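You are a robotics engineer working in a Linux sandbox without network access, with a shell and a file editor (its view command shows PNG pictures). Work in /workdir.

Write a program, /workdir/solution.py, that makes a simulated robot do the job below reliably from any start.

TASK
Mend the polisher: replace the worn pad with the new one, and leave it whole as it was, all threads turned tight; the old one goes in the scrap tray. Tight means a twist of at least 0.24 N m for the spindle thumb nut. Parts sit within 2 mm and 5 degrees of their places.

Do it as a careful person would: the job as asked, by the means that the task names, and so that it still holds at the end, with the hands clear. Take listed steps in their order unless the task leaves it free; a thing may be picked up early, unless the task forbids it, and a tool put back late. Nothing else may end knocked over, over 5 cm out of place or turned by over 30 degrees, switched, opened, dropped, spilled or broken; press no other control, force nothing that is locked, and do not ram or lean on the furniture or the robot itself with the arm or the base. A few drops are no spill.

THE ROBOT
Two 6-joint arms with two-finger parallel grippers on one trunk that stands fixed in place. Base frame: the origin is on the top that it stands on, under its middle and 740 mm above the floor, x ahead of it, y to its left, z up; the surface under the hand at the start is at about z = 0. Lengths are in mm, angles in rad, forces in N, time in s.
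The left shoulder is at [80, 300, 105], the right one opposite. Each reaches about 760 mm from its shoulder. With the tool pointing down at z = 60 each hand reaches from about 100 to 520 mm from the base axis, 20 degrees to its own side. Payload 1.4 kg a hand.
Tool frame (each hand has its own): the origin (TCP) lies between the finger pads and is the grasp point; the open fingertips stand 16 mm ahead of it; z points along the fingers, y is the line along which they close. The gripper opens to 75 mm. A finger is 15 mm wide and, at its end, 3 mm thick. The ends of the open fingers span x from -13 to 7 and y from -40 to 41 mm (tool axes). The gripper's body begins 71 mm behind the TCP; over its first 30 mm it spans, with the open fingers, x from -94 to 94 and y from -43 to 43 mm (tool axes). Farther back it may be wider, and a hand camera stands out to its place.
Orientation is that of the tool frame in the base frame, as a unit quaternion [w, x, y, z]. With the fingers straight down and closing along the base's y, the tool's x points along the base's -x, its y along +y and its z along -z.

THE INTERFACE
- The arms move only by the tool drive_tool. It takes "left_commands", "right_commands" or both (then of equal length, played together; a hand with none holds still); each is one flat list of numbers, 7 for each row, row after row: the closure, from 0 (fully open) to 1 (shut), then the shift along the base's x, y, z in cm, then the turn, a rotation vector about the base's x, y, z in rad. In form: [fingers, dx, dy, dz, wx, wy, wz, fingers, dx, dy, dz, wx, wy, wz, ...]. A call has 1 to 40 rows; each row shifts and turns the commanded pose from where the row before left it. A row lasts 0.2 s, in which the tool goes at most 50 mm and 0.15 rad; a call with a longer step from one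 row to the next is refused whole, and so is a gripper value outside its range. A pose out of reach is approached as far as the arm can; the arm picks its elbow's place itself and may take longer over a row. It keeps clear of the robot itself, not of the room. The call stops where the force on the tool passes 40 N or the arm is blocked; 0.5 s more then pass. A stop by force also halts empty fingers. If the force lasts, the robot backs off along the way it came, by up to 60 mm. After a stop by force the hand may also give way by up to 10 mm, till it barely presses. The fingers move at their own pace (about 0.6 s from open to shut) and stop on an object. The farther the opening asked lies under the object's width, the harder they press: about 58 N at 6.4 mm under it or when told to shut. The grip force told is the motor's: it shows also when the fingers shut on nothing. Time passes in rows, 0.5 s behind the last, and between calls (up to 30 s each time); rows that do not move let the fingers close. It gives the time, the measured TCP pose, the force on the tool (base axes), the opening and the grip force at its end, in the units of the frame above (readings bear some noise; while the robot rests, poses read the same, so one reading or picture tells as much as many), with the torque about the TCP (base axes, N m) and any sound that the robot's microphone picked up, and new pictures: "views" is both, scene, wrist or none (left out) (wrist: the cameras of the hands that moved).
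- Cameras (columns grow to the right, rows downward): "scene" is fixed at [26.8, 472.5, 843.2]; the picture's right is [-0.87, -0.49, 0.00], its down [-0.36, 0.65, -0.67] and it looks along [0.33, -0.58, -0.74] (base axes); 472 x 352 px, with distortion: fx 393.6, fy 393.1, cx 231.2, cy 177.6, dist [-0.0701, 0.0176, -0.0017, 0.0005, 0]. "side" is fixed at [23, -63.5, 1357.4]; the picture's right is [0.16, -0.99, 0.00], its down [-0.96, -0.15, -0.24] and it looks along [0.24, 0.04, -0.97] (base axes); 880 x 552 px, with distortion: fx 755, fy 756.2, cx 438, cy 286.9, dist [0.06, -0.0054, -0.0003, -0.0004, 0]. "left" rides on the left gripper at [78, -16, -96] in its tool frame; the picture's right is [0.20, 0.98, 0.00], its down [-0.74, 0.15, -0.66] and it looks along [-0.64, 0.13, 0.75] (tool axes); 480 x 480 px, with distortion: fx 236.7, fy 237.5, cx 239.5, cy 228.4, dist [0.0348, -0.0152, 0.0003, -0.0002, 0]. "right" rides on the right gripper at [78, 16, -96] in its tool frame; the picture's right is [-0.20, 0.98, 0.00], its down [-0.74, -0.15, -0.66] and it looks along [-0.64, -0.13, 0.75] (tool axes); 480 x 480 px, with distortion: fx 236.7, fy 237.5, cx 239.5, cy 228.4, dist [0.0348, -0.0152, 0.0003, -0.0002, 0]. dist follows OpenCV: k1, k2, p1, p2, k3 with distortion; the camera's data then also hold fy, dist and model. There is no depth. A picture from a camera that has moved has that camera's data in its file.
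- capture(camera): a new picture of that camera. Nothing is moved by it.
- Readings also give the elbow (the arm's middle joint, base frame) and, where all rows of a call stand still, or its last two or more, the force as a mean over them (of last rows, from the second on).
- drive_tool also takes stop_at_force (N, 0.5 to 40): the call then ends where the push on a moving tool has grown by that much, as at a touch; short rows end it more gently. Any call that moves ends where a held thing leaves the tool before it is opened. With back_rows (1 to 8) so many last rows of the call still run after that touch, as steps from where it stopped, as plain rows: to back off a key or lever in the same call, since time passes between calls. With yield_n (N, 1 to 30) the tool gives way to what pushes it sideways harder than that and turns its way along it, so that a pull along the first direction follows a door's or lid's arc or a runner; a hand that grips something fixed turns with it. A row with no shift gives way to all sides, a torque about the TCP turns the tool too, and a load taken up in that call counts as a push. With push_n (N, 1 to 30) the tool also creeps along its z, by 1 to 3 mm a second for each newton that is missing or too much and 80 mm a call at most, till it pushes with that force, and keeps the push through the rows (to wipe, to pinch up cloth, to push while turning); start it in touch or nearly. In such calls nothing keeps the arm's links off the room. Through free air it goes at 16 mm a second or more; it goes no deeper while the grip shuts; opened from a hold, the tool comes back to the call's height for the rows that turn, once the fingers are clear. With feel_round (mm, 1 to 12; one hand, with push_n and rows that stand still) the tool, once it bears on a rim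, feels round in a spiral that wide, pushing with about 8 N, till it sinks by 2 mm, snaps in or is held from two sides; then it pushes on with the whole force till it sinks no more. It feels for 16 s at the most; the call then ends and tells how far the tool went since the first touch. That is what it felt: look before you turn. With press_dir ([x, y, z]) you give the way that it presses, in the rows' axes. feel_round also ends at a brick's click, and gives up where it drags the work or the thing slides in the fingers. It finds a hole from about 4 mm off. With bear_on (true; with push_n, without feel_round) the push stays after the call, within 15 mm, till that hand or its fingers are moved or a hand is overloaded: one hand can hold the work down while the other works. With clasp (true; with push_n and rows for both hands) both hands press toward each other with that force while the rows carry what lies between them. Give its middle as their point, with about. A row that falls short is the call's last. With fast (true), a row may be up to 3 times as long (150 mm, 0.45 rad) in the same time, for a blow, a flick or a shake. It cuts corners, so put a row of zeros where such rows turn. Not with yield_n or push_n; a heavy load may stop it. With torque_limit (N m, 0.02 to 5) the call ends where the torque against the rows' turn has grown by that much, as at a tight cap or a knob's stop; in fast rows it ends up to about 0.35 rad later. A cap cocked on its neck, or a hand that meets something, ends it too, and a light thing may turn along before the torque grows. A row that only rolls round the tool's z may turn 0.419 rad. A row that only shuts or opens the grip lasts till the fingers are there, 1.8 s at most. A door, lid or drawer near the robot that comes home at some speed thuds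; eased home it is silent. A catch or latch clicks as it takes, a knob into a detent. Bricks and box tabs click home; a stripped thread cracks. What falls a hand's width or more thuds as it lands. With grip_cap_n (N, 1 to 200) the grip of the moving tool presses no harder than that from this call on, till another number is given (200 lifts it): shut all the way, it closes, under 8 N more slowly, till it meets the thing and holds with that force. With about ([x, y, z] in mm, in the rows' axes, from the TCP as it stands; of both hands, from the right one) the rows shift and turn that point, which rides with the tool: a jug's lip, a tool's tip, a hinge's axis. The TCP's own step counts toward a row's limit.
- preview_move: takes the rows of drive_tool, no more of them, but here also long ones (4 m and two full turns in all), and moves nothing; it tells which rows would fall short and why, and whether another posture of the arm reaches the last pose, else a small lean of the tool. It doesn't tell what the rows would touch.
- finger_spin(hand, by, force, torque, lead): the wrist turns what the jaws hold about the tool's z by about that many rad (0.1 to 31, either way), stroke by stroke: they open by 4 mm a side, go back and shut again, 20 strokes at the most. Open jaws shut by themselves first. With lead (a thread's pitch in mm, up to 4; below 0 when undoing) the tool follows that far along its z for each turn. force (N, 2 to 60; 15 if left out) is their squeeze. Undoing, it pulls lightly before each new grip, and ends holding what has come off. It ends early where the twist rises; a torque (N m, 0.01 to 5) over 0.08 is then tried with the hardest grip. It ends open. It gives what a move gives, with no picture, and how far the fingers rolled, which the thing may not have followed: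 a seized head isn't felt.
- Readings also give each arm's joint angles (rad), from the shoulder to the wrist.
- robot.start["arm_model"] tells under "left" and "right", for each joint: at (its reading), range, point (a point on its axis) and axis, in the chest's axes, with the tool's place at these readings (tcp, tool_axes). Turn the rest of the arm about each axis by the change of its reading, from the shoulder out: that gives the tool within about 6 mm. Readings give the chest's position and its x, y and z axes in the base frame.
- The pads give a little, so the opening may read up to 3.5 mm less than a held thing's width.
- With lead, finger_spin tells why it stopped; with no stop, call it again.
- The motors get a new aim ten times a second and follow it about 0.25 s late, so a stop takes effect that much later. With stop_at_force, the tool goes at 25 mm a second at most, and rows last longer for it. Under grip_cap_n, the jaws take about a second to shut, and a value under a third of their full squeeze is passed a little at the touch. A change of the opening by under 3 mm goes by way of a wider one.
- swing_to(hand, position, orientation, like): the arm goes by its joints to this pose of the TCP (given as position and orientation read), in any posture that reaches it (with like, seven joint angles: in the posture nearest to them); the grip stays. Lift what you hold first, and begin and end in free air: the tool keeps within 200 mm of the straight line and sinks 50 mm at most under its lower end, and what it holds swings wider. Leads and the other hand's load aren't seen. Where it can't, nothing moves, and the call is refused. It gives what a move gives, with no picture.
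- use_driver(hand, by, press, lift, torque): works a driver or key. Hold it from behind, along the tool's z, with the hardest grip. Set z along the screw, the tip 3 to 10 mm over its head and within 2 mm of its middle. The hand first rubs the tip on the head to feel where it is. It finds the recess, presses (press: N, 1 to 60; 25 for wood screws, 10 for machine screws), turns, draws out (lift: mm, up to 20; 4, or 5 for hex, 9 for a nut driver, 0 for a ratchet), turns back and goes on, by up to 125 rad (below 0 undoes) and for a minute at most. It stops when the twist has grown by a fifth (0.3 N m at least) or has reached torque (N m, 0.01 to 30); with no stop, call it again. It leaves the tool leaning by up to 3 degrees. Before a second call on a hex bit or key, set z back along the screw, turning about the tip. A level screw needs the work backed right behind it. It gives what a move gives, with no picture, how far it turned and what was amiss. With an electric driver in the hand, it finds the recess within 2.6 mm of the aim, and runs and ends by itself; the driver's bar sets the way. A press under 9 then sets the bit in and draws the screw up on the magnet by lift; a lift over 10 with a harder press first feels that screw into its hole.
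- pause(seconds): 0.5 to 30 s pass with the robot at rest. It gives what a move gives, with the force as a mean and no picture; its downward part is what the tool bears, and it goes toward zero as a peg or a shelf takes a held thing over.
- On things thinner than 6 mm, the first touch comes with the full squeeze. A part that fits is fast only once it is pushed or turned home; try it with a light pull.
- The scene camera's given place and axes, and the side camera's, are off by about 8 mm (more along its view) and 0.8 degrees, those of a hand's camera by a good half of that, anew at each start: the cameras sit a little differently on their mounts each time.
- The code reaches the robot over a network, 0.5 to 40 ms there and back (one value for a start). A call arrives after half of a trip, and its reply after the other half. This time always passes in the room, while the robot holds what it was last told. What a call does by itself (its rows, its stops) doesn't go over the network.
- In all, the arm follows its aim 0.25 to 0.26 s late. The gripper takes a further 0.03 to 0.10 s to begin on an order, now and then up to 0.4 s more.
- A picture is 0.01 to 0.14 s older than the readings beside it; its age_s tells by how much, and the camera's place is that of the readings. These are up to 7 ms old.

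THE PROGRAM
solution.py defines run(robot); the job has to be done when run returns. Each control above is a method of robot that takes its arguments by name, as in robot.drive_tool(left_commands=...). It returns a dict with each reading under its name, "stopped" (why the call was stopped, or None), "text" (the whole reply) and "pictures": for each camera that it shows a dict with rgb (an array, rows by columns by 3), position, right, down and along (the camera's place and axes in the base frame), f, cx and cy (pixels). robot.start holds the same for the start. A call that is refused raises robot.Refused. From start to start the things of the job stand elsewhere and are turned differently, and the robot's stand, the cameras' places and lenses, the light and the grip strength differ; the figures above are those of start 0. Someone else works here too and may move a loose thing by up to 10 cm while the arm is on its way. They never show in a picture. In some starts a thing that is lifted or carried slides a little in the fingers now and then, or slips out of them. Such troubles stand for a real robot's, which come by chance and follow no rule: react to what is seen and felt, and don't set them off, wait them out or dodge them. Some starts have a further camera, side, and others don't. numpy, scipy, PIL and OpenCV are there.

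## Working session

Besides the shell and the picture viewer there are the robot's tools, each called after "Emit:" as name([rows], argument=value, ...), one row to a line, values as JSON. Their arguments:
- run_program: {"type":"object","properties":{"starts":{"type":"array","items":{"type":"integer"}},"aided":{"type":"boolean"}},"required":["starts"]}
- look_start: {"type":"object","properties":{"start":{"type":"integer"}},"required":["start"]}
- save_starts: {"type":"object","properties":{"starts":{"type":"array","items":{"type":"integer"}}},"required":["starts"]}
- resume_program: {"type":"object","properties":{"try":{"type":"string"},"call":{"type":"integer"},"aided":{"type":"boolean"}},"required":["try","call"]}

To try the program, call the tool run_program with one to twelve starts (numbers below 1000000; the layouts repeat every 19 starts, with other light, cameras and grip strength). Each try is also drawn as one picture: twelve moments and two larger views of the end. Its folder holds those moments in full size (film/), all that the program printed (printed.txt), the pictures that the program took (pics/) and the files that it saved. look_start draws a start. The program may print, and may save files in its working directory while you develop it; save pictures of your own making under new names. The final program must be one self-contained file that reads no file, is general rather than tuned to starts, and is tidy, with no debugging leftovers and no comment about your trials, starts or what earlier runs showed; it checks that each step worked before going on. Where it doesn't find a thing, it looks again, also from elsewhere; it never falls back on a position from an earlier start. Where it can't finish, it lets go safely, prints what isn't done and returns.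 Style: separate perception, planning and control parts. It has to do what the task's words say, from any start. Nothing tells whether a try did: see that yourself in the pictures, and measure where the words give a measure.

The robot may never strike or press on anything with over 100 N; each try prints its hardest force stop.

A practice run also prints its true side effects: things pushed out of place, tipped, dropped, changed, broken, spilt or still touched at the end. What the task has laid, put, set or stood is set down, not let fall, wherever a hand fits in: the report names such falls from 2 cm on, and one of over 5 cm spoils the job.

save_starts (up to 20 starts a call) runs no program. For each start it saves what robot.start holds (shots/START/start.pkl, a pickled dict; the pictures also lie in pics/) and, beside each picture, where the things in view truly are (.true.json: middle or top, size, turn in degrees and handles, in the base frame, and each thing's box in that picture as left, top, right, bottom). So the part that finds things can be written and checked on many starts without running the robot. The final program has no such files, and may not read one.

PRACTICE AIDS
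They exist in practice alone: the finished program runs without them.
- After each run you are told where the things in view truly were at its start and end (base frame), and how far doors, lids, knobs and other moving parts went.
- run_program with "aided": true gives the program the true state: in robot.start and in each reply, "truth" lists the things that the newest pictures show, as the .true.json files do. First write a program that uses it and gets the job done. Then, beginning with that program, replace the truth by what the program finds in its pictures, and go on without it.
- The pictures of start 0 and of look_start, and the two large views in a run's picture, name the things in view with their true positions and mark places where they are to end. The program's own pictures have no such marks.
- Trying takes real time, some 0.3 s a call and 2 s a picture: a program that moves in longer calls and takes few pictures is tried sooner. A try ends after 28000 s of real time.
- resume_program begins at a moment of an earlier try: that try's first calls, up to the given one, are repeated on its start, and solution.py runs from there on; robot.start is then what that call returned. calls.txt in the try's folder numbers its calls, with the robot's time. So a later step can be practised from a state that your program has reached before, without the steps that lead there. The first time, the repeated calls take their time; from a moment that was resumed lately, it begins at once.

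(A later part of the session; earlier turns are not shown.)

```bash
cd /workdir; cat src/e_planning.py src/f_control.py
```

```text
# =============================================================================
# Planning
# =============================================================================

Solid = namedtuple("Solid", "frame half radius top hollow")
Pick = namedtuple("Pick", "cost side hold yaw")
Stroke = namedtuple("Stroke", "cost side hold yaws")

SIDES = ("right", "left")
TILTS = (0.0, 0.1, 0.2, 0.32, 0.45, 0.6)
CARRY_HEIGHT, LOOK_HEIGHT = 127.0, 160.0
CRAMPED = 10.0  # the cost of a posture with next to no room
BENCH_MIDDLE = np.array([260.0, 0.0, 0.0])
SHELF_TOP, LEAFLET_LEAN = 170.0, 0.73

HAND_POINTS = np.vstack([
    grid(np.linspace(-100, 6, 8), np.linspace(-68, 68, 10), [-58]),
    grid([-100, -47, 6], [-68, 0, 68], [-80]),
    circle(8) * 33 + [-44, 0, -115],
    grid([20, 45], [-12, 12], [-95]),
    grid([68, 87, 106], [-32, -11, 11, 32], [-88, -126]),
])
WRIST_POINTS = np.vstack([circle(8)[:, [2, 0, 1]] * 33 + [x, 0, -165] for x in (-135, -90)])


def finger_points(width):
    corners = np.vstack([FINGER[[1, 3, 4, 5]], (-20, 4, 0), (-41, 6, -25), (-60, 12, -45), (5.5, 14, -26)])
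    return np.vstack([(corners + [0, width / 2, 0]) * [1, side, 1] for side in (-1, 1)])


def opening_for(part):
    return min(FULL_OPENING, 2 * part.radius + 22)


def hold_for(tilt, rise):
    """A part's pose in the tool's frame, with the fingers pointing outward by tilt and ending rise above its foot."""
    axes = rotation([0, -tilt, 0]) @ np.diag([-1.0, 1.0, -1.0])
    corner = (FINGER_END[1, 0] - FINGERTIP[0]) * np.sin(tilt)
    return inverse(pose(UP * (rise + corner) - axes @ FINGERTIP, axes))


def tool_for(hold, foot, yaw):
    return upright(foot, yaw) @ inverse(hold)


def at_height(foot, height):
    return foot * FLAT + UP * height


class Room:
    """What the hands keep clear of. The shelf may begin right behind the farthest thing of the job."""

    def __init__(self, bases):
        self.solids, self.depths = {}, {}
        self.put("trunk foot", (0, 0, 0), radius=58, top=85)
        self.put("trunk", (0, 0, 0), radius=32, top=1000)
        for side, base in bases.items():
            self.put(f"{side} shoulder", base, radius=55, top=300)

    def put(self, name, position, yaw=0.0, half=(0, 0), radius=0, top=0, hollow=False):
        self.solids[name] = Solid(inverse(upright(position * FLAT, yaw)), np.array(half), radius, top, hollow)

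    def note_depth(self, name, depth):
        self.depths[name] = depth

    @property
    def shelf(self):
        return max([330.0, *self.depths.values()])

    def distances(self, points, without=()):
        """How far each point is from the nearest obstacle."""
        nearest = self.shelf + LEAFLET_LEAN * np.maximum(points[..., 2] - SHELF_TOP, 0) - points[..., 0]
        for name, solid in self.solids.items():
            if name not in without:
                excess = np.abs(carry(solid.frame, points)[..., :2]) - solid.half
                aside = length(np.maximum(excess, 0)) + np.minimum(excess.max(-1), 0) - solid.radius
                aside, above = np.abs(aside) if solid.hollow else aside, points[..., 2] - solid.top
                gap = np.hypot(np.maximum(aside, 0), np.maximum(above, 0)) + np.minimum(np.maximum(aside, above), 0)
                nearest = np.minimum(nearest, gap)
        return nearest


class Planner:
    """Chooses hands, postures and paths that keep within the joints' ranges and clear of the room."""

    def __init__(self, tracker):
        self.tracker = tracker
        self.room = Room({side: chain.base for side, chain in tracker.chains.items()})

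    def joints(self, side, frames):
        return self.tracker.chains[side].backward(np.array(frames))

    def slack(self, side, angles):
        """How far the joints are from their nearest stop; the elbow also keeps away from being straight."""
        low, high = self.tracker.chains[side].limits.T
        read = angles - self.tracker.offsets(side)
        return np.nan_to_num(np.minimum(read - low - [0, 0, 0.25, 0, 0, 0], high - read), nan=-1).min(-1)

    def clearance(self, side, angles, near_points, without=()):
        """Least distance from the room of the hand, the wrist and the given points (fingers, load) of the tool."""
        chain = self.tracker.chains[side]
        tools, wrists = (chain.forward(np.nan_to_num(angles) * [1, 1, 1, 1, 1, roll])[0] for roll in (1, 0))
        hand, wrist, near = (points @ frames[..., :3, :3].swapaxes(-1, -2) + frames[..., None, :3, 3] for frames, points
                             in ((tools, HAND_POINTS), (wrists, WRIST_POINTS), (tools, near_points)))
        body = np.concatenate([hand, wrist], -2)
        return np.minimum(np.minimum(self.room.distances(body), body[..., 2]).min(-1),
                          self.room.distances(near, without).min(-1))

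    def costs(self, side, hold, foot, yaws, width, without=()):
        """For each yaw, the cost of moving straight up and down over a foot; infinite where it can't be done."""
        top = max(CARRY_HEIGHT, foot[2])
        heights = np.linspace(foot[2], top, 2 + int((top - foot[2]) / 30))
        angles = self.joints(side, [tool_for(hold, at_height(foot, z), yaw) for yaw in yaws for z in heights])
        angles = angles.reshape(len(yaws), len(heights), 6)
        slack = self.slack(side, angles).min(1)
        costs = np.full(len(yaws), np.inf)
        able = slack > 0.02
        if able.any():
            gap, slack = self.clearance(side, angles[able], finger_points(width), without).min(1), slack[able]
            costs[able] = (3 * np.maximum(1 - gap / 25, 0) ** 2 + np.maximum(1 - slack / 0.2, 0) ** 2
                           + 0.15 * np.abs(angles[able, 0, 5]) + CRAMPED * ((gap < 5) | (slack < 0.05)) + np.where(gap < 1, np.inf, 0))
        return costs

    def yaws(self, side, foot, pitch):
        return bearing(foot - self.tracker.chains[side].base) + around(2.05, pitch)

    def best_yaw(self, side, hold, foot, width, without=()):
        yaws = self.yaws(side, foot, 0.2)
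        costs = self.costs(side, hold, foot, yaws, width, without)
        return costs.min(), yaws[costs.argmin()]

    def best_goal(self, side, hold, part, goals):
        """Cost, foot and yaw for the best of the goals; earlier ones are preferred."""
        best = (np.inf, None, None)
        for rank, goal in enumerate(goals):
            if 0.1 * rank < best[0] - 0.2:
                cost, yaw = self.best_yaw(side, hold, goal, 2 * part.radius + 10, self.touched(part, goal))
                best = min(best, (cost + 0.1 * rank, goal, yaw), key=lambda option: option[0])
        return best

    def touched(self, part, foot):
        """The solids that the fingers are meant to come close to when they hold the part there."""
        if length((foot - self.tracker.polisher()[:3, 3])[:2]) < 10:
            return part.name, "stack"
        return part.name, HOUSING.name if foot[2] > HOUSING.top - 10 else "board"

    def pick(self, part, source, goals, limit=np.inf):
        """The best hand, hold and yaw for taking a part from its place to one of the goals, or None."""
        best = Pick(limit, None, None, None)
        for tilt in TILTS if goals else ():
            for side in SIDES:
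                hold, cost = hold_for(tilt, part.grip), 3.5 * tilt
                if cost < best.cost:
                    pick_cost, yaw = self.best_yaw(side, hold, source, opening_for(part), self.touched(part, source))
                    if cost + pick_cost < best.cost:
                        cost += pick_cost + self.best_goal(side, hold, part, goals)[0]
                        best = Pick(cost, side, hold, yaw) if cost < best.cost else best
        return best if best.side else None

    def stroke(self):
        """The hand, hold and range of yaw with which the nut is turned best, or None."""
        foot = at_height(self.tracker.polisher()[:3, 3], NUT.seat)
        options = []
        for side in SIDES:
            yaws = self.yaws(side, foot, 0.1)
            for tilt in TILTS:
                hold = hold_for(tilt, NUT.grip)
                able = self.costs(side, hold, foot, yaws, opening_for(NUT), ("stack",)) < 1.8
                bounds = np.flatnonzero(np.diff(np.r_[0, able, 0])).reshape(-1, 2)
                options += [Stroke(3 * tilt + 6 / (yaws[end - 1] - yaws[first]), side, hold, yaws[first:end])
                            for first, end in bounds if end - first > 5]
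        return min(options, key=lambda option: option.cost, default=None)

    def rest(self, side):
        """The tool's pose when the arm is drawn back out of the way."""
        base = self.tracker.chains[side].base
        return tool_for(hold_for(0.5, 0), base + (175, np.sign(base[1]) * 25, LOOK_HEIGHT), np.sign(base[1]) * 0.14)

    def viewpoint(self, side, spot, turn=0.0):
        """A pose high above the things from which the hand's camera sees the spot, or None."""
        base = self.tracker.chains[side].base
        away = (spot - base) * FLAT
        for short in (0, 40, 80, 120, 160, 200):
            for tilt in (0.3, 0.45):
                foot, hold = at_height(spot - short * unit(away), LOOK_HEIGHT), hold_for(tilt, 0)
                yaw = bearing(away) + turn
                if self.costs(side, hold, foot, [yaw], FULL_OPENING)[0] < 0.6:
                    return tool_for(hold, foot, yaw)
        return None

    def line(self, side, first, last):
        """Joint angles along a straight line of the tool."""
        step = step_between(first, last)
        return self.joints(side, [nudge(first, step * share) for share in np.linspace(0, 1, 3 + int(length(step) / 12))])

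    def swing(self, side, first, last, near_points):
        """Joint angles from one raised posture to another, drawn in on the way as far as the room asks."""
        middle = (first + last) / 2
        tucked = np.r_[middle[0], self.joints(side, [self.rest(side)])[0, 1:5], middle[5]]
        share = np.linspace(0, 1, 25)[:, None]
        paths = [first + share * (last - first) + 4 * share * (1 - share) * pull * (tucked - middle)
                 for pull in (0, 0.15, 0.3, 0.5, 0.75, 1)]
        gaps = self.clearance(side, np.array(paths), near_points)
        wanted = min(14, gaps[0, 0] - 1, gaps[0, -1] - 1)
        return paths[np.minimum(gaps.min(1), wanted).argmax()]

    def free_spots(self, part, pictures, middle):
        """Places on bare table, the roomy ones near the given middle first."""
        spots = grid(np.arange(60, self.room.shelf - 45, 15.0), np.arange(-450, 451, 15.0), [0.0])
        spots = spots[np.min([length(spots - chain.base) for chain in self.tracker.chains.values()], 0) > 160]
        spots = spots[self.room.distances(spots) > part.radius + 18]
        spots = spots[np.any([looks_bare(picture, spots, part.radius + 14) for picture in pictures], 0)]
        crowding = np.maximum(part.radius + 55 - self.room.distances(spots), 0)
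        chosen = []
        for spot in spots[np.argsort(length(spots - middle * FLAT) + 2 * crowding)]:
            if len(chosen) < 20 and all(length(spot - other) > 35 for other in chosen):
                chosen.append(spot)
        return chosen


# =============================================================================
# Control
# =============================================================================

class Mishap(Exception):
    """A step went wrong in a way that a fresh look and another attempt may mend."""


class Slip(Mishap):
    """A part has left the fingers."""

    def __init__(self, part, place):
        super().__init__(f"the {part.name} slipped out of the fingers")
        self.part, self.place = part, place


class Astray(Mishap):
    """The polisher has to be found anew."""


class Unfinished(Exception):
    """The job can't be taken any further."""


class Arm:
    """Moves one hand by true poses: paths of joint angles become rows of commands."""

    RUN_UP = np.array([0.018, -0.02, -0.035, 0.035, 0.035, 0.035])
    GRIP_FORCE = 30

    def __init__(self, robot, planner, side):
        self.robot, self.planner, self.tracker, self.side = robot, planner, planner.tracker, side
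        self.chain = self.tracker.chains[side]
        self.reading = robot.start
        self.closure = 0.0
        self.load = self.hold = self.aim = None

    @property
    def pose(self):
        return self.tracker.tool(self.side)

    @property
    def width(self):
        return self.reading[f"{self.side}_width"]

    @property
    def foot(self):
        """Where the foot of the held part is."""
        return (self.pose @ self.hold)[:3, 3]

    @property
    def aimed(self):
        """The pose that the hand strives for: its own, unless it bears on something."""
        return self.pose if self.aim is None else self.aim

    @property
    def lowest(self):
        """Height of the load's foot, or else of the fingertips."""
        return self.foot[2] if self.load else carry(self.pose, FINGER_END)[:, 2].min()

    @property
    def twist(self):
        """The torque with which the hand turns clockwise, as seen from above."""
        return self.reading[f"{self.side}_moment"][2]

    def grips(self, part):
        return abs(self.width + 0.7 - 2 * part.radius) < 2.2

    def drive(self, steps, closure=None, **options):
        """Play rows of [shift, turn]; fail on a stop that wasn't asked for and on a lost load."""
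        self.closure = self.closure if closure is None else closure
        rows = [[self.closure, *step[:3] / 10, *step[3:]] for step in np.array(steps, float)]
        for first in range(0, len(rows), 40):
            commands = {f"{self.side}_commands": [float(value) for value in np.ravel(rows[first:first + 40])]}
            try:
                self.reading = self.robot.drive_tool(**commands, **options)
            except self.robot.Refused as refusal:
                self.aim = None
                raise Mishap(f"a move was refused: {refusal}") from refusal
            self.tracker.note(self.reading)
            if self.load and self.width < 2 * self.load.radius - 5:
                slip, self.load, self.aim = Slip(self.load, self.foot), None, None
                raise slip
            if self.reading["stopped"]:
                self.aim = None
                if "torque" in self.reading["stopped"]:
                    return
                raise Mishap(f"the {self.side} arm was stopped: {self.reading['stopped']}")

    def rows(self, path, shift=42.0, turn=0.14):
        """Rows that follow a path of true joint angles, easing in and out, at most shift and turn a row."""
        if np.isnan(path).any():
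            raise Mishap(f"the {self.side} arm doesn't reach that far")
        read = path - self.tracker.offsets(self.side)
        frames = self.chain.forward(read)[0]
        steps = np.array([step_between(a, b) for a, b in zip(frames, frames[1:])])
        covered = np.r_[0, np.cumsum(np.maximum(length(steps[:, :3]) / shift, length(steps[:, 3:]) / turn) + 1e-9)]
        count = int(np.ceil(covered[-1] + 1.35))
        pace = np.minimum(1, np.minimum(0.6 + np.arange(count), 0.3 + 0.4 * np.arange(count)[::-1]))
        marks = np.r_[0, np.cumsum(pace)] / pace.sum() * covered[-1]
        frames = self.chain.forward(np.stack([np.interp(marks, covered, joint) for joint in read.T], 1))[0]
        return [step_between(a, b) for a, b in zip(frames, frames[1:])]

    def move(self, target, shift=42.0, bearing_on=False):
        """Go straight to a pose. A hand that bears on something keeps striving for it."""
        rows = self.rows(self.planner.line(self.side, self.aimed, target), shift)
        self.aim = target if bearing_on else None
        self.drive(rows)

    def settle(self, target, tolerance=0.6, tries=3):
        """Come to a pose from above, each joint from its usual side, so that friction and play repeat themselves."""
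        for _ in range(tries):
            first, last = self.planner.joints(self.side, [self.aimed, target])
            self.aim = None
            over = last + self.RUN_UP
            self.drive(self.rows(np.linspace(first, over, 5)) + self.rows(np.linspace(over, last, 3), 9.0))
            if self.miss(target) < tolerance:
                return

    def miss(self, target):
        step = step_between(self.pose, target)
        return length(step * [1, 1, 0.6, 40, 40, 15])

    def rise(self):
        """Go straight up till the fingertips and the load clear everything on the table."""
        if self.lowest < CARRY_HEIGHT - 4:
            self.move(pose(self.aimed[:3, 3] * FLAT + UP * (self.pose[2, 3] + CARRY_HEIGHT - self.lowest), self.aimed[:3, :3]))

    def swing(self, target):
        """Go from one raised pose to another."""
        near = finger_points(self.width)
        if self.load:
            near = np.vstack([near, carry(self.hold, part_points(self.load))])
        first, last = self.planner.joints(self.side, [self.aimed, target])
        self.aim = None
        self.drive(self.rows(self.planner.swing(self.side, first, last, near)))

    def press_down(self, depth):
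        """Aim lower by depth; how much of it the hand was kept from going."""
        target = raised(self.aimed, -depth)
        self.move(target, 6.0, bearing_on=True)
        return self.pose[2, 3] - target[2, 3]

    def touch_down(self, height):
        """Lower the hand till it bears lightly on something at about the given height; whether it found that."""
        lag = self.press_down(self.lowest - height + 4)
        while lag < 2.8 and self.lowest > height - 8:
            lag = self.press_down(3)
        if lag > 3.5:
            self.press_down(2 - lag)
        return lag >= 2.8

    def pull(self):
        """Pull up lightly; whether the hand came up. If it didn't, the pull is taken back."""
        before, level = self.pose, self.aimed
        self.move(raised(level, self.pose[2, 3] - level[2, 3] + 13), bearing_on=True)
        if self.pose[2, 3] - before[2, 3] > 5:
            return True
        self.move(level, bearing_on=True)
        return False

    def turn(self, path, pace, **options):
        """Follow a path of joint angles with at most pace (rad) a row, and keep striving for its end."""
        rows = self.rows(np.vstack([self.planner.joints(self.side, [self.aimed]), path]), turn=pace)
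        self.aim = self.chain.forward(path[-1])[0]
        self.drive(rows, fast=pace > 0.15, **options)

    def open(self, width=FULL_OPENING):
        self.load = None
        if abs(self.width - width) > 2:
            self.drive([np.zeros(6)], 1 - width / FULL_OPENING)

    def shut_on(self, part, force=GRIP_FORCE, tries=1):
        """Grip the part. If the fingers meet the wider thing under it, they try again a little higher."""
        for left in reversed(range(tries)):
            self.drive([np.zeros(6)], 1.0, grip_cap_n=force)
            if self.grips(part):
                return True
            too_wide = self.width > 2 * part.radius
            self.open(opening_for(part))
            if not (left and too_wide):
                break
            self.settle(raised(self.pose, 2.5), tries=1)
        return False

    def picture(self):
        """A picture from the hand's camera, placed by the tracker, with the gripper masked."""
        picture = Picture(self.robot.capture(camera=self.side)["pictures"][self.side])
        mount = self.tracker.mounts[self.side]
        picture.open = picture.without([carry(inverse(mount), cover) for cover in gripper_covers(self.width)])
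        picture.camera = self.pose @ mount
        return picture


class Hands:
    """Both arms. One works at a time while the other is drawn back."""

    def __init__(self, robot, planner):
        self.planner = planner
        self.arms = {side: Arm(robot, planner, side) for side in SIDES}
        self.working = self.arms[SIDES[0]]

    def use(self, side):
        if self.working.side != side:
            self.withdraw()
        self.working = self.arms[side]
        return self.working

    def withdraw(self):
        self.working.rise()
        self.working.swing(self.planner.rest(self.working.side))

    def hover(self, hold, foot, yaw):
        self.working.rise()
        self.working.swing(tool_for(hold, at_height(foot, CARRY_HEIGHT), yaw))
```

```bash
cd /workdir; cat dev/spy.py dev/build.py dev/sm.sh dev/tr.sh dev/pics.py dev/ed.py; ls runs
```

```text
# ---- dev only: logging, replay of an earlier try's calls
import pickle as _pk, traceback as _tb, functools as _ft, time as _time, os as _os
np.set_printoptions(precision=1, suppress=True, linewidth=200)
_LOG=[]; _TXT=[]; REPLAY=globals().get('REPLAY')
def say(*a): _TXT.append(' '.join(str(x) for x in a))
class Spy:
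    def __init__(s,robot):
        s.r=robot; s.Refused=getattr(robot,'Refused',RuntimeError); s.start=robot.start; s.old=[]; s.truth={}; s.t=0
        if REPLAY:
            L=_pk.load(open(f'/workdir/runs/{REPLAY[0]}/log.pkl','rb')); s.start=L[0][2]; s.old=L[1:REPLAY[1]+1]
        _LOG.append(('start',{},s.start))
    def __getattr__(s,name):
        def call(**k):
            if s.old:
                n,_,o=s.old.pop(0); assert n==name,(len(_LOG),n,name)
            else: o=getattr(s.r,name)(**k)
            _LOG.append((name,k,o)); s.t=o.get('time_s',s.t)
            for t in o.get('truth',[]): s.truth[t['name']]=t
            if name=='drive_tool':
                h='left' if 'left_commands' in k else 'right'; R=np.reshape(k[h+'_commands'],(-1,7))
                say(f"      #{len(_LOG)-1} t={s.t} {h[0]} n={len(R)} c={R[0,0]:.2f} d={R[:,1:4].sum(0)*10} w={R[:,6].sum():.2f} p={o[h+'_position']} F={o[h+'_ft_force']} Mz={o[h+'_moment'][2]} W={o[h+'_width']}",o['stopped'] or '',*[l for l in o['text'].split('\n') if not l.startswith(('left','right','chest','time','stopped'))],*[f"nut {t['centre'][2]}/{t['yaw']}" for t in o.get('truth',[]) if t['name']=='spindle thumb nut' and abs(R[:,6].sum())>0.03])
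            else: say(f"      #{len(_LOG)-1} {name} {k}",[(t['name'][-5:],t['centre'],t['tilt']) for t in o.get('truth',[]) if t['name'] in('spindle thumb nut','clamp flange','worn pad','new pad')] or '')
            return o
        return call
def _short(v):
    if isinstance(v,Part) or isinstance(v,Block): return v.name
    if isinstance(v,Arm): return v.side
    if isinstance(v,Pick): return f"<{v.side} c{v.cost:.1f} tilt{np.arccos(min(1,-v.hold[2,2])):.2f} {v.yaw:.1f}>"
    if isinstance(v,Stroke): return f"<{v.side} tilt{np.arccos(min(1,-v.hold[2,2])):.2f} {v.yaws[0]:.1f}..{v.yaws[-1]:.1f}>"
    if type(v) is tuple: return ' '.join(map(_short,v))
    if isinstance(v,np.ndarray): return str(v) if v.size<=6 else (str(v[:3,3]) if v.shape==(4,4) else '')
    if isinstance(v,(float,np.floating)): return f'{v:.2f}'
    if isinstance(v,(int,str,bool,np.bool_)) or v is None: return str(v)
    return ''
def _wrap(cls,name,pre=False,extra=None):
    if not hasattr(cls,name): return
    f=getattr(cls,name)
    @_ft.wraps(f)
    def g(s,*a,**k):
        if pre: say(f'== {name}',*map(_short,a))
        st=extra(s,a,None) if extra else None
        try: r=f(s,*a,**k)
        except (Mishap,Unfinished) as e:
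            if not getattr(e,'said',0): say('!!',name,repr(e)); e.said=1
            raise
        if not pre: say(f'   {name}',*map(_short,a),'->',_short(r),extra(s,a,st) if extra else '')
        return r
    setattr(cls,name,g)
_D=[1,1,1,57.3,57.3,57.3]
_fo=fit_outline
def fit_outline(*a):
    fit_outline.last=_fo(*a); return fit_outline.last
def _obs(s,a,st):
    now=inverse(s.polisher())@s.tool(a[1])
    return now if st is None else f'share {fit_outline.last.share:.2f} moved {step_between(st,now)*_D} pol {s.state[:2]}'
def _load(s,a,st):
    arm=s.hands.working
    return arm.hold if st is None else f'moved {step_between(st,arm.hold)*_D} foot-axis {arm.foot-s.bench.on_axis(0)}'
_wrap(Tracker,'observe',extra=_obs); _wrap(Scout,'check_load',extra=_load)
_wrap(Arm,'settle',extra=lambda s,a,st:0 if st is None else f'miss {step_between(s.pose,a[0])*_D}')
_wrap(Arm,'press_down',extra=lambda s,a,st:0 if st is None else f'low {s.lowest:.1f}')
_wrap(Arm,'pull'); _wrap(Arm,'shut_on',extra=lambda s,a,st:0 if st is None else f'low {s.lowest:.1f}')
for _n in('pick','stroke'): _wrap(Planner,_n)
_wrap(Scout,'sight')
_wrap(Turner,'tighten')
_wrap(Scout,'on_spindle',extra=lambda s,a,st:0 if st is None else f'share {fit_outline.last.share:.2f} z {s.bench.stack.get(a[0],0):.1f}')
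_wrap(Bench,'note_tray')
for _c,_ns in((Scout,'survey locate_polisher find'),(Carrier,'pick set_down put_on_spindle'),(Turner,'unscrew screw_on'),(Job,'recover clear_hands'),(Hands,'withdraw')):
    for _n in _ns.split(): _wrap(_c,_n,pre=True)
_ji=Job.__init__
def _init(s,robot): _ji(s,robot); Job.it=s
Job.__init__=_init
_run=run
def run(robot):
    spy=Spy(robot); t0=_time.process_time()
    try:
        _run(spy)
        if 'experiment' in globals(): experiment(Job.it,spy)
    except Exception: say(_tb.format_exc()); print(_tb.format_exc()[-700:])
    finally:
        _pk.dump(_LOG,open('log.pkl','wb')); open('trace.txt','w').write('\n'.join(_TXT)+'\n')
        print('cpu',round(_time.process_time()-t0))
"""usage: build.py [dev-file ...]  -> solution.py = src/*.py (+ dev files appended)"""
import glob,sys
def source(): return ''.join(open(f).read() for f in sorted(glob.glob('/workdir/src/*.py')))
if __name__=='__main__':
    open('/workdir/solution.py','w').write(source()+''.join('\n\n'+open(f'/workdir/dev/{f}.py').read() for f in sys.argv[1:]))
#!/bin/bash
# sm.sh NNN : short summary of a batch
for d in /workdir/runs/$1_start*; do t=$d/trace.txt
echo "${d##*start}: picks $(grep -c '^== pick' $t) finds $(grep -c '^== find' $t) tight $(grep '^   tighten' $t | sed 's/.*-> //' | tr -d '\n') z$(grep 'on_spindle thumb' $t | tail -1 | sed 's/.*-> //; s/share.*z//') ins$(awk '/^== /{f=0} /^== put_on/{f=1; printf " |"} f&&/press_down/&&$2>9{printf " %.0f",$6}' $t) strokes $(grep -c 'shut_on thumb' $t) $(grep '^   stroke' $t | tail -1 | sed 's/.*-> //')"; done
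#!/bin/bash
# tr.sh run pattern before after
grep -B${3:-5} -A${4:-8} -- "$2" /workdir/runs/$1/trace.txt | sed "s/{'camera': //; s/^ *//; s/\.0,/,/g; s/\.0\]/]/g; s/stopped in row/STOP/; s/; the commanded pose is now the measured one//; s/ F=\[[^]]*, / Fz=/; s/'//g" | cut -c1-${5:-190}
"""pics.py out cols run:idx,idx ... -> montage of logged captures"""
import sys,pickle; sys.path.insert(0,'/workdir/dev')
from mont import mont
ims=[]
for a in sys.argv[3:]:
    r,ix=a.split(':'); L=pickle.load(open(f'/workdir/runs/{r}/log.pkl','rb'))
    for i in ix.split(','):
        n,k,o=L[int(i)]; ims.append(o['pictures'][k['camera']]['rgb'])
mont(ims,'/tmp/m.png',cols=int(sys.argv[1]),scale=float(sys.argv[2]))
def sub(f,a,b,n=1):
    f='/workdir/src/'+{'a':'a_geometry.py','b':'b_models.py','c':'c_perception.py','d':'d_tracker.py','e':'e_planning.py','f':'f_control.py','g':'g_job.py'}[f]
    s=open(f).read(); assert s.count(a)>=1,(f,a); open(f,'w').write(s.replace(a,b) if n==0 else s.replace(a,b,n))
002_start1
003_start1
004_start1
005_start17
005_start3
005_start6
005_start9
006_start1
007_start1
007_start10
007_start4
008_start1
009_start1
010_start0
010_start1
010_start10
010_start11
010_start4
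011_start0
011_start1
011_start10
011_start11
011_start4
012_start1
012_start12
012_start13
012_start14
012_start2
012_start3
012_start4
012_start5
012_start6
012_start7
012_start8
012_start9
013_start21
013_start23
013_start26
013_start29
013_start30
013_start31
013_start33
013_start34
013_start35
013_start36
013_start37
013_start38
```

```bash
cd /workdir; python dev/build.py spy
```

```text
(no output)
```

Emit:
run_program(starts=[101,102,103,104,105,106,107,108,109,110,111,112], aided=false)

```text
start 101: the program ran to its end; ended at 478 s after 278 calls; force stops 0; side effects: none; picture: runs/014_start101/film.png
truly, at the start (base frame, mm): spindle polisher middle [255.0, -23.0, 58.0], turned -94.0 degrees; new pad middle [219.0, -169.0, 21.0], turned -94.0 degrees; clamp flange middle [255.0, -23.0, 97.0], turned -94.0 degrees; spindle thumb nut middle [255.0, -23.0, 109.0], turned -94.0 degrees; worn pad middle [255.0, -23.0, 81.0], turned -94.0 degrees; scrap top [365.0, 160.0, 4.0], turned -90.0 degrees; red plug middle [280.0, -290.0, 7.0], turned 90.0 degrees; yellow plug middle [280.0, -355.0, 7.0], turned 90.0 degrees; blue plug middle [280.0, -420.0, 7.0], turned 90.0 degrees; scrap tray middle [365.0, 160.0, 15.0], turned -90.0 degrees; pad board middle [219.0, -169.0, 4.0], turned -94.0 degrees; wiring chart middle [541.0, -520.0, 303.0], turned -90.0 degrees; polisher leaflet middle [545.0, -71.0, 303.0], turned -92.0 degrees
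truly, at the end (base frame, mm): spindle polisher middle [255.0, -23.0, 58.0], turned -94.0 degrees; new pad middle [255.0, -23.0, 80.0], turned -101.0 degrees; clamp flange middle [255.0, -23.0, 97.0], turned -66.0 degrees; spindle thumb nut middle [255.0, -23.0, 109.0], turned 167.0 degrees; worn pad middle [337.0, 161.0, 17.0], turned -39.0 degrees; scrap top [364.0, 160.0, 4.0], turned -90.0 degrees; red plug middle [280.0, -290.0, 7.0], turned 90.0 degrees; yellow plug middle [280.0, -355.0, 7.0], turned 90.0 degrees; blue plug middle [280.0, -420.0, 7.0], turned 90.0 degrees; pad board middle [219.0, -169.0, 4.0], turned -94.0 degrees; scrap tray middle [364.0, 160.0, 15.0], turned -90.0 degrees; wiring chart middle [541.0, -520.0, 303.0], turned -90.0 degrees; polisher leaflet middle [545.0, -71.0, 303.0], turned -92.0 degrees
Trying again: the clamp flange slipped out of the fingers.
The polisher is mended.
cpu 33

start 102: the program ran to its end; ended at 470 s after 282 calls; force stops 0; side effects: none; picture: runs/014_start102/film.png
truly, at the start (base frame, mm): spindle polisher middle [284.0, -147.0, 58.0], turned -95.0 degrees; new pad middle [247.0, -292.0, 21.0], turned -95.0 degrees; clamp flange middle [284.0, -147.0, 97.0], turned -95.0 degrees; spindle thumb nut middle [284.0, -147.0, 109.0], turned -95.0 degrees; worn pad middle [284.0, -147.0, 81.0], turned -95.0 degrees; scrap top [365.0, 60.0, 4.0], turned -90.0 degrees; pad board middle [247.0, -292.0, 4.0], turned -95.0 degrees; red plug middle [280.0, -390.0, 7.0], turned 90.0 degrees; yellow plug middle [280.0, -455.0, 7.0], turned 90.0 degrees; blue plug middle [280.0, -520.0, 7.0], turned 90.0 degrees; scrap tray middle [365.0, 60.0, 15.0], turned -90.0 degrees;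 polisher leaflet middle [540.0, -138.0, 303.0], turned -91.0 degrees; wiring chart middle [541.0, -620.0, 303.0], turned -90.0 degrees
truly, at the end (base frame, mm): spindle polisher middle [284.0, -147.0, 58.0], turned -95.0 degrees; new pad middle [284.0, -147.0, 80.0], turned -156.0 degrees; clamp flange middle [284.0, -147.0, 97.0], turned -107.0 degrees; spindle thumb nut middle [284.0, -147.0, 109.0], turned -140.0 degrees; worn pad middle [356.0, 48.0, 17.0], turned -38.0 degrees; scrap top [365.0, 60.0, 4.0], turned -90.0 degrees; pad board middle [247.0, -292.0, 4.0], turned -95.0 degrees; red plug middle [280.0, -390.0, 7.0], turned 90.0 degrees; yellow plug middle [280.0, -455.0, 7.0], turned 90.0 degrees; blue plug middle [280.0, -520.0, 7.0], turned 90.0 degrees; scrap tray middle [365.0, 60.0, 15.0], turned -90.0 degrees; polisher leaflet middle [540.0, -138.0, 303.0], turned -91.0 degrees; wiring chart middle [541.0, -620.0, 303.0], turned -90.0 degrees
The polisher is mended.
cpu 29

start 103: the program ran to its end; ended at 480 s after 284 calls; force stops 0; side effects: none; picture: runs/014_start103/film.png
truly, at the start (base frame, mm): spindle polisher middle [175.0, -99.0, 58.0], turned -84.0 degrees; new pad middle [255.0, -223.0, 21.0], turned -73.0 degrees; clamp flange middle [175.0, -99.0, 97.0], turned -84.0 degrees; spindle thumb nut middle [175.0, -99.0, 109.0], turned -84.0 degrees; worn pad middle [175.0, -99.0, 81.0], turned -84.0 degrees; scrap top [315.0, 60.0, 4.0], turned -90.0 degrees; pad board middle [255.0, -223.0, 4.0], turned -73.0 degrees; red plug middle [230.0, -390.0, 7.0], turned 90.0 degrees; yellow plug middle [230.0, -455.0, 7.0], turned 90.0 degrees; polisher leaflet middle [501.0, -159.0, 303.0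], turned -89.0 degrees; blue plug middle [230.0, -520.0, 7.0], turned 90.0 degrees; scrap tray middle [315.0, 60.0, 15.0], turned -90.0 degrees; wiring chart middle [491.0, -620.0, 303.0], turned -90.0 degrees
truly, at the end (base frame, mm): spindle polisher middle [175.0, -99.0, 58.0], turned -84.0 degrees; new pad middle [175.0, -99.0, 80.0], turned -125.0 degrees; clamp flange middle [174.0, -99.0, 97.0], turned -85.0 degrees; spindle thumb nut middle [175.0, -99.0, 109.0], turned -104.0 degrees; worn pad middle [307.0, 64.0, 17.0], turned -7.0 degrees; scrap top [315.0, 60.0, 4.0], turned -90.0 degrees; red plug middle [230.0, -390.0, 7.0], turned 90.0 degrees; pad board middle [255.0, -223.0, 4.0], turned -73.0 degrees; yellow plug middle [230.0, -455.0, 7.0], turned 90.0 degrees; blue plug middle [230.0, -520.0, 7.0], turned 90.0 degrees; polisher leaflet middle [501.0, -159.0, 303.0], turned -89.0 degrees; scrap tray middle [315.0, 60.0, 15.0], turned -90.0 degrees; wiring chart middle [491.0, -620.0, 303.0], turned -90.0 degrees
Trying again: the clamp flange doesn't come up.
The polisher is mended.
cpu 31

start 104: the program ran to its end; ended at 473 s after 276 calls; force stops 0; side effects: none; picture: runs/014_start104/film.png
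truly, at the start (base frame, mm): spindle polisher middle [230.0, -5.0, 58.0], turned -88.0 degrees; new pad middle [315.0, -152.0, 21.0], turned -83.0 degrees; clamp flange middle [230.0, -5.0, 97.0], turned -88.0 degrees; spindle thumb nut middle [230.0, -5.0, 109.0], turned -88.0 degrees; worn pad middle [230.0, -5.0, 81.0], turned -88.0 degrees; scrap top [415.0, 160.0, 4.0], turned -90.0 degrees; red plug middle [330.0, -290.0, 7.0], turned 90.0 degrees; pad board middle [315.0, -152.0, 4.0], turned -83.0 degrees; scrap tray middle [415.0, 160.0, 15.0], turned -90.0 degrees; yellow plug middle [330.0, -355.0, 7.0], turned 90.0 degrees; blue plug middle [330.0, -420.0, 7.0], turned 90.0 degrees; polisher leaflet middle [592.0, -44.0, 303.0], turned -92.0 degrees; wiring chart middle [591.0, -520.0, 303.0], turned -90.0 degrees
truly, at the end (base frame, mm): spindle polisher middle [230.0, -5.0, 58.0], turned -88.0 degrees; new pad middle [230.0, -5.0, 80.0], turned -108.0 degrees; clamp flange middle [230.0, -5.0, 97.0], turned -97.0 degrees; spindle thumb nut middle [230.0, -5.0, 109.0], turned -105.0 degrees; worn pad middle [406.0, 154.0, 17.0], turned -26.0 degrees; scrap top [415.0, 160.0, 4.0], turned -90.0 degrees; red plug middle [330.0, -290.0, 7.0], turned 90.0 degrees; yellow plug middle [330.0, -355.0, 7.0], turned 90.0 degrees; blue plug middle [330.0, -420.0, 7.0], turned 90.0 degrees; pad board middle [315.0, -152.0, 4.0], turned -83.0 degrees; scrap tray middle [415.0, 160.0, 15.0], turned -90.0 degrees; wiring chart middle [591.0, -520.0, 303.0], turned -90.0 degrees
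The polisher is mended.
cpu 28

start 105: the program ran to its end; ended at 442 s after 263 calls; force stops 0; side effects: none; picture: runs/014_start105/film.png
truly, at the start (base frame, mm): spindle polisher middle [287.0, 131.0, 58.0], turned -43.0 degrees; new pad middle [321.0, -121.0, 21.0], turned -94.0 degrees; clamp flange middle [287.0, 131.0, 97.0], turned -43.0 degrees; spindle thumb nut middle [287.0, 131.0, 109.0], turned -43.0 degrees; worn pad middle [287.0, 131.0, 81.0], turned -43.0 degrees; scrap top [465.0, 110.0, 4.0], turned -90.0 degrees; red plug middle [380.0, -340.0, 7.0], turned 90.0 degrees; yellow plug middle [380.0, -405.0, 7.0], turned 90.0 degrees; blue plug middle [380.0, -470.0, 7.0], turned 90.0 degrees; pad board middle [321.0, -121.0, 4.0], turned -94.0 degrees; scrap tray middle [465.0, 110.0, 15.0], turned -90.0 degrees; polisher leaflet middle [642.0, -90.0, 303.0], turned -91.0 degrees; wiring chart middle [641.0, -570.0, 303.0], turned -90.0 degrees
truly, at the end (base frame, mm): spindle polisher middle [287.0, 131.0, 58.0], turned -43.0 degrees; new pad middle [287.0, 131.0, 80.0], turned -68.0 degrees; clamp flange middle [287.0, 131.0, 97.0], turned -43.0 degrees; spindle thumb nut middle [287.0, 131.0, 109.0], turned -103.0 degrees; worn pad middle [448.0, 105.0, 17.0], turned 13.0 degrees; scrap top [465.0, 110.0, 4.0], turned -90.0 degrees; red plug middle [380.0, -340.0, 7.0], turned 90.0 degrees; yellow plug middle [380.0, -405.0, 7.0], turned 90.0 degrees; blue plug middle [380.0, -470.0, 7.0], turned 90.0 degrees; pad board middle [321.0, -121.0, 4.0], turned -94.0 degrees; scrap tray middle [465.0, 110.0, 15.0], turned -90.0 degrees
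The polisher is mended.
cpu 29

start 106: the program ran to its end; ended at 558 s after 348 calls; force stops 0; side effects: none; picture: runs/014_start106/film.png
truly, at the start (base frame, mm): spindle polisher middle [182.0, 105.0, 58.0], turned -79.0 degrees; new pad middle [185.0, -45.0, 21.0], turned -79.0 degrees; clamp flange middle [182.0, 105.0, 97.0], turned -79.0 degrees; spindle thumb nut middle [182.0, 105.0, 109.0], turned -79.0 degrees; worn pad middle [182.0, 105.0, 81.0], turned -79.0 degrees; scrap top [265.0, 260.0, 4.0], turned -90.0 degrees; scrap tray middle [265.0, 260.0, 15.0], turned -90.0 degrees; wiring chart middle [441.0, -420.0, 303.0], turned -90.0 degrees; blue plug middle [180.0, -320.0, 7.0], turned 90.0 degrees; yellow plug middle [180.0, -255.0, 7.0], turned 90.0 degrees; red plug middle [180.0, -190.0, 7.0], turned 90.0 degrees; polisher leaflet middle [447.0, 59.0, 303.0], turned -90.0 degrees
truly, at the end (base frame, mm): spindle polisher middle [182.0, 105.0, 58.0], turned -79.0 degrees; new pad middle [182.0, 105.0, 80.0], turned -82.0 degrees; clamp flange middle [182.0, 105.0, 97.0], turned -91.0 degrees; spindle thumb nut middle [182.0, 105.0, 109.0], turned -125.0 degrees; worn pad middle [267.0, 263.0, 17.0], turned -29.0 degrees; scrap top [266.0, 260.0, 4.0], turned -90.0 degrees; blue plug middle [180.0, -320.0, 7.0], turned 90.0 degrees; yellow plug middle [180.0, -255.0, 7.0], turned 90.0 degrees; scrap tray middle [266.0, 260.0, 15.0], turned -90.0 degrees; red plug middle [180.0, -190.0, 7.0], turned 90.0 degrees; wiring chart middle [441.0, -420.0, 303.0], turned -90.0 degrees; pad board middle [185.0, -45.0, 4.0], turned -79.0 degrees; polisher leaflet middle [447.0, 59.0, 303.0], turned -90.0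 degrees
The polisher is mended.
cpu 31

start 107: the program ran to its end; ended at 478 s after 279 calls; force stops 0; side effects: none; picture: runs/014_start107/film.png
truly, at the start (base frame, mm): spindle polisher middle [195.0, -29.0, 58.0], turned -72.0 degrees; new pad middle [321.0, -137.0, 21.0], turned -72.0 degrees; clamp flange middle [195.0, -29.0, 97.0], turned -72.0 degrees; spindle thumb nut middle [195.0, -29.0, 109.0], turned -72.0 degrees; worn pad middle [195.0, -29.0, 81.0], turned -72.0 degrees; scrap top [471.0, -35.0, 4.0], turned -8.0 degrees; red plug middle [380.0, -340.0, 7.0], turned 90.0 degrees; yellow plug middle [380.0, -405.0, 7.0], turned 90.0 degrees; blue plug middle [380.0, -470.0, 7.0], turned 90.0 degrees; pad board middle [321.0, -137.0, 4.0], turned -72.0 degrees; scrap tray middle [471.0, -35.0, 15.0], turned -8.0 degrees; polisher leaflet middle [644.0, -81.0, 303.0], turned -91.0 degrees; wiring chart middle [641.0, -570.0, 303.0], turned -90.0 degrees
truly, at the end (base frame, mm): spindle polisher middle [195.0, -29.0, 58.0], turned -72.0 degrees; new pad middle [196.0, -29.0, 80.0], turned -40.0 degrees; clamp flange middle [195.0, -29.0, 97.0], turned -74.0 degrees; spindle thumb nut middle [195.0, -29.0, 109.0], turned -90.0 degrees; worn pad middle [473.0, -32.0, 17.0], turned -138.0 degrees; scrap top [471.0, -35.0, 4.0], turned -7.0 degrees; red plug middle [380.0, -340.0, 7.0], turned 90.0 degrees; yellow plug middle [380.0, -405.0, 7.0], turned 90.0 degrees; pad board middle [321.0, -137.0, 4.0], turned -72.0 degrees; blue plug middle [380.0, -470.0, 7.0], turned 90.0 degrees; scrap tray middle [471.0, -35.0, 15.0], turned -7.0 degrees
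The polisher is mended.
cpu 32

start 108: the program ran to its end; ended at 549 s after 335 calls; force stops 0; side effects: none; picture: runs/014_start108/film.png
truly, at the start (base frame, mm): spindle polisher middle [319.0, 43.0, 58.0], turned -118.0 degrees; new pad middle [229.0, -77.0, 21.0], turned -118.0 degrees; clamp flange middle [319.0, 43.0, 97.0], turned -118.0 degrees; spindle thumb nut middle [319.0, 43.0, 109.0], turned -118.0 degrees; worn pad middle [319.0, 43.0, 81.0], turned -118.0 degrees; scrap top [365.0, 210.0, 4.0], turned -90.0 degrees; yellow plug middle [280.0, -305.0, 7.0], turned 90.0 degrees; red plug middle [280.0, -240.0, 7.0], turned 90.0 degrees; blue plug middle [280.0, -370.0, 7.0], turned 90.0 degrees; scrap tray middle [365.0, 210.0, 15.0], turned -90.0 degrees; pad board middle [229.0, -77.0, 4.0], turned -118.0 degrees; wiring chart middle [541.0, -470.0, 303.0], turned -90.0 degrees; polisher leaflet middle [549.0, 3.0, 303.0], turned -91.0 degrees
truly, at the end (base frame, mm): spindle polisher middle [320.0, 43.0, 58.0], turned -118.0 degrees; new pad middle [320.0, 42.0, 80.0], turned -149.0 degrees; clamp flange middle [320.0, 42.0, 97.0], turned 172.0 degrees; spindle thumb nut middle [320.0, 43.0, 109.0], turned -142.0 degrees; worn pad middle [339.0, 213.0, 17.0], turned -79.0 degrees; scrap top [365.0, 210.0, 4.0], turned -90.0 degrees; yellow plug middle [280.0, -305.0, 7.0], turned 90.0 degrees; blue plug middle [280.0, -370.0, 7.0], turned 90.0 degrees; red plug middle [280.0, -240.0, 7.0], turned 90.0 degrees; scrap tray middle [365.0, 210.0, 15.0], turned -90.0 degrees; pad board middle [229.0, -77.0, 4.0], turned -118.0 degrees; wiring chart middle [541.0, -470.0, 303.0], turned -90.0 degrees
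The polisher is mended.
cpu 30

start 109: the program ran to its end; ended at 510 s after 299 calls; force stops 0; side effects: none; picture: runs/014_start109/film.png
truly, at the start (base frame, mm): spindle polisher middle [177.0, -16.0, 58.0], turned -116.0 degrees; new pad middle [216.0, -189.0, 21.0], turned -98.0 degrees; clamp flange middle [177.0, -16.0, 97.0], turned -116.0 degrees; spindle thumb nut middle [177.0, -16.0, 109.0], turned -116.0 degrees; worn pad middle [177.0, -16.0, 81.0], turned -116.0 degrees; scrap top [315.0, 160.0, 4.0], turned -90.0 degrees; red plug middle [230.0, -290.0, 7.0], turned 90.0 degrees; pad board middle [216.0, -189.0, 4.0], turned -98.0 degrees; yellow plug middle [230.0, -355.0, 7.0], turned 90.0 degrees; scrap tray middle [315.0, 160.0, 15.0], turned -90.0 degrees; blue plug middle [230.0, -420.0, 7.0], turned 90.0 degrees; polisher leaflet middle [502.0, -43.0, 303.0], turned -90.0 degrees; wiring chart middle [491.0, -520.0, 303.0], turned -90.0 degrees
truly, at the end (base frame, mm): spindle polisher middle [177.0, -16.0, 58.0], turned -116.0 degrees; new pad middle [178.0, -16.0, 80.0], turned -113.0 degrees; clamp flange middle [178.0, -16.0, 97.0], turned -115.0 degrees; spindle thumb nut middle [177.0, -16.0, 109.0], turned -127.0 degrees; worn pad middle [302.0, 161.0, 17.0], turned -40.0 degrees; scrap top [315.0, 160.0, 4.0], turned -90.0 degrees; red plug middle [230.0, -290.0, 7.0], turned 90.0 degrees; yellow plug middle [230.0, -355.0, 7.0], turned 90.0 degrees; blue plug middle [230.0, -420.0, 7.0], turned 90.0 degrees; pad board middle [216.0, -189.0, 4.0], turned -98.0 degrees; scrap tray middle [315.0, 160.0, 15.0], turned -90.0 degrees; wiring chart middle [491.0, -520.0, 303.0], turned -90.0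 degrees; polisher leaflet middle [502.0, -43.0, 303.0], turned -90.0 degrees
The polisher is mended.
cpu 31

start 110: the program ran to its end; ended at 506 s after 306 calls; force stops 0; side effects: none; picture: runs/014_start110/film.png
truly, at the start (base frame, mm): spindle polisher middle [239.0, -37.0, 58.0], turned -88.0 degrees; new pad middle [219.0, -186.0, 21.0], turned -88.0 degrees; clamp flange middle [239.0, -37.0, 97.0], turned -88.0 degrees; spindle thumb nut middle [239.0, -37.0, 109.0], turned -88.0 degrees; worn pad middle [239.0, -37.0, 81.0], turned -88.0 degrees; scrap top [315.0, 110.0, 4.0], turned -90.0 degrees; pad board middle [219.0, -186.0, 4.0], turned -88.0 degrees; red plug middle [230.0, -340.0, 7.0], turned 90.0 degrees; yellow plug middle [230.0, -405.0, 7.0], turned 90.0 degrees; scrap tray middle [315.0, 110.0, 15.0], turned -90.0 degrees; blue plug middle [230.0, -470.0, 7.0], turned 90.0 degrees; polisher leaflet middle [495.0, -94.0, 303.0], turned -88.0 degrees; wiring chart middle [491.0, -570.0, 303.0], turned -90.0 degrees
truly, at the end (base frame, mm): spindle polisher middle [239.0, -37.0, 58.0], turned -88.0 degrees; new pad middle [239.0, -37.0, 80.0], turned -56.0 degrees; clamp flange middle [239.0, -37.0, 97.0], turned -56.0 degrees; spindle thumb nut middle [239.0, -37.0, 109.0], turned -179.0 degrees; worn pad middle [311.0, 115.0, 17.0], turned -27.0 degrees; scrap top [315.0, 110.0, 4.0], turned -90.0 degrees; red plug middle [230.0, -340.0, 7.0], turned 90.0 degrees; yellow plug middle [230.0, -405.0, 7.0], turned 90.0 degrees; pad board middle [219.0, -186.0, 4.0], turned -88.0 degrees; blue plug middle [230.0, -470.0, 7.0], turned 90.0 degrees; scrap tray middle [315.0, 110.0, 15.0], turned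 -90.0 degrees; polisher leaflet middle [495.0, -94.0, 303.0], turned -88.0 degrees; wiring chart middle [491.0, -570.0, 303.0], turned -90.0 degrees
The polisher is mended.
cpu 29

start 111: the program ran to its end; ended at 682 s after 413 calls; force stops 0; side effects: none; picture: runs/014_start111/film.png
truly, at the start (base frame, mm): spindle polisher middle [399.0, -16.0, 58.0], turned -115.0 degrees; new pad middle [314.0, -140.0, 21.0], turned -115.0 degrees; clamp flange middle [399.0, -16.0, 97.0], turned -115.0 degrees; spindle thumb nut middle [399.0, -16.0, 109.0], turned -115.0 degrees; worn pad middle [399.0, -16.0, 81.0], turned -115.0 degrees; scrap top [415.0, 160.0, 4.0], turned -90.0 degrees; red plug middle [330.0, -290.0, 7.0], turned 90.0 degrees; yellow plug middle [330.0, -355.0, 7.0], turned 90.0 degrees; scrap tray middle [415.0, 160.0, 15.0], turned -90.0 degrees; blue plug middle [330.0, -420.0, 7.0], turned 90.0 degrees; pad board middle [314.0, -140.0, 4.0], turned -115.0 degrees; wiring chart middle [594.0, -522.0, 303.0], turned -91.0 degrees; polisher leaflet middle [598.0, -63.0, 303.0], turned -90.0 degrees
truly, at the end (base frame, mm): spindle polisher middle [399.0, -16.0, 58.0], turned -115.0 degrees; new pad middle [399.0, -16.0, 80.0], turned -64.0 degrees; clamp flange middle [399.0, -16.0, 97.0], turned -23.0 degrees; spindle thumb nut middle [399.0, -16.0, 109.0], turned -165.0 degrees; worn pad middle [406.0, 165.0, 17.0], turned -100.0 degrees; scrap top [415.0, 160.0, 4.0], turned -90.0 degrees; red plug middle [330.0, -290.0, 7.0], turned 90.0 degrees; yellow plug middle [330.0, -355.0, 7.0], turned 90.0 degrees; blue plug middle [330.0, -420.0, 7.0], turned 90.0 degrees; pad board middle [314.0, -140.0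, 4.0], turned -115.0 degrees; scrap tray middle [415.0, 160.0, 15.0], turned -90.0 degrees; wiring chart middle [594.0, -522.0, 303.0], turned -91.0 degrees; polisher leaflet middle [598.0, -63.0, 303.0], turned -90.0 degrees
The polisher is mended.
cpu 33

start 112: the simulator could not run this start; take another
```

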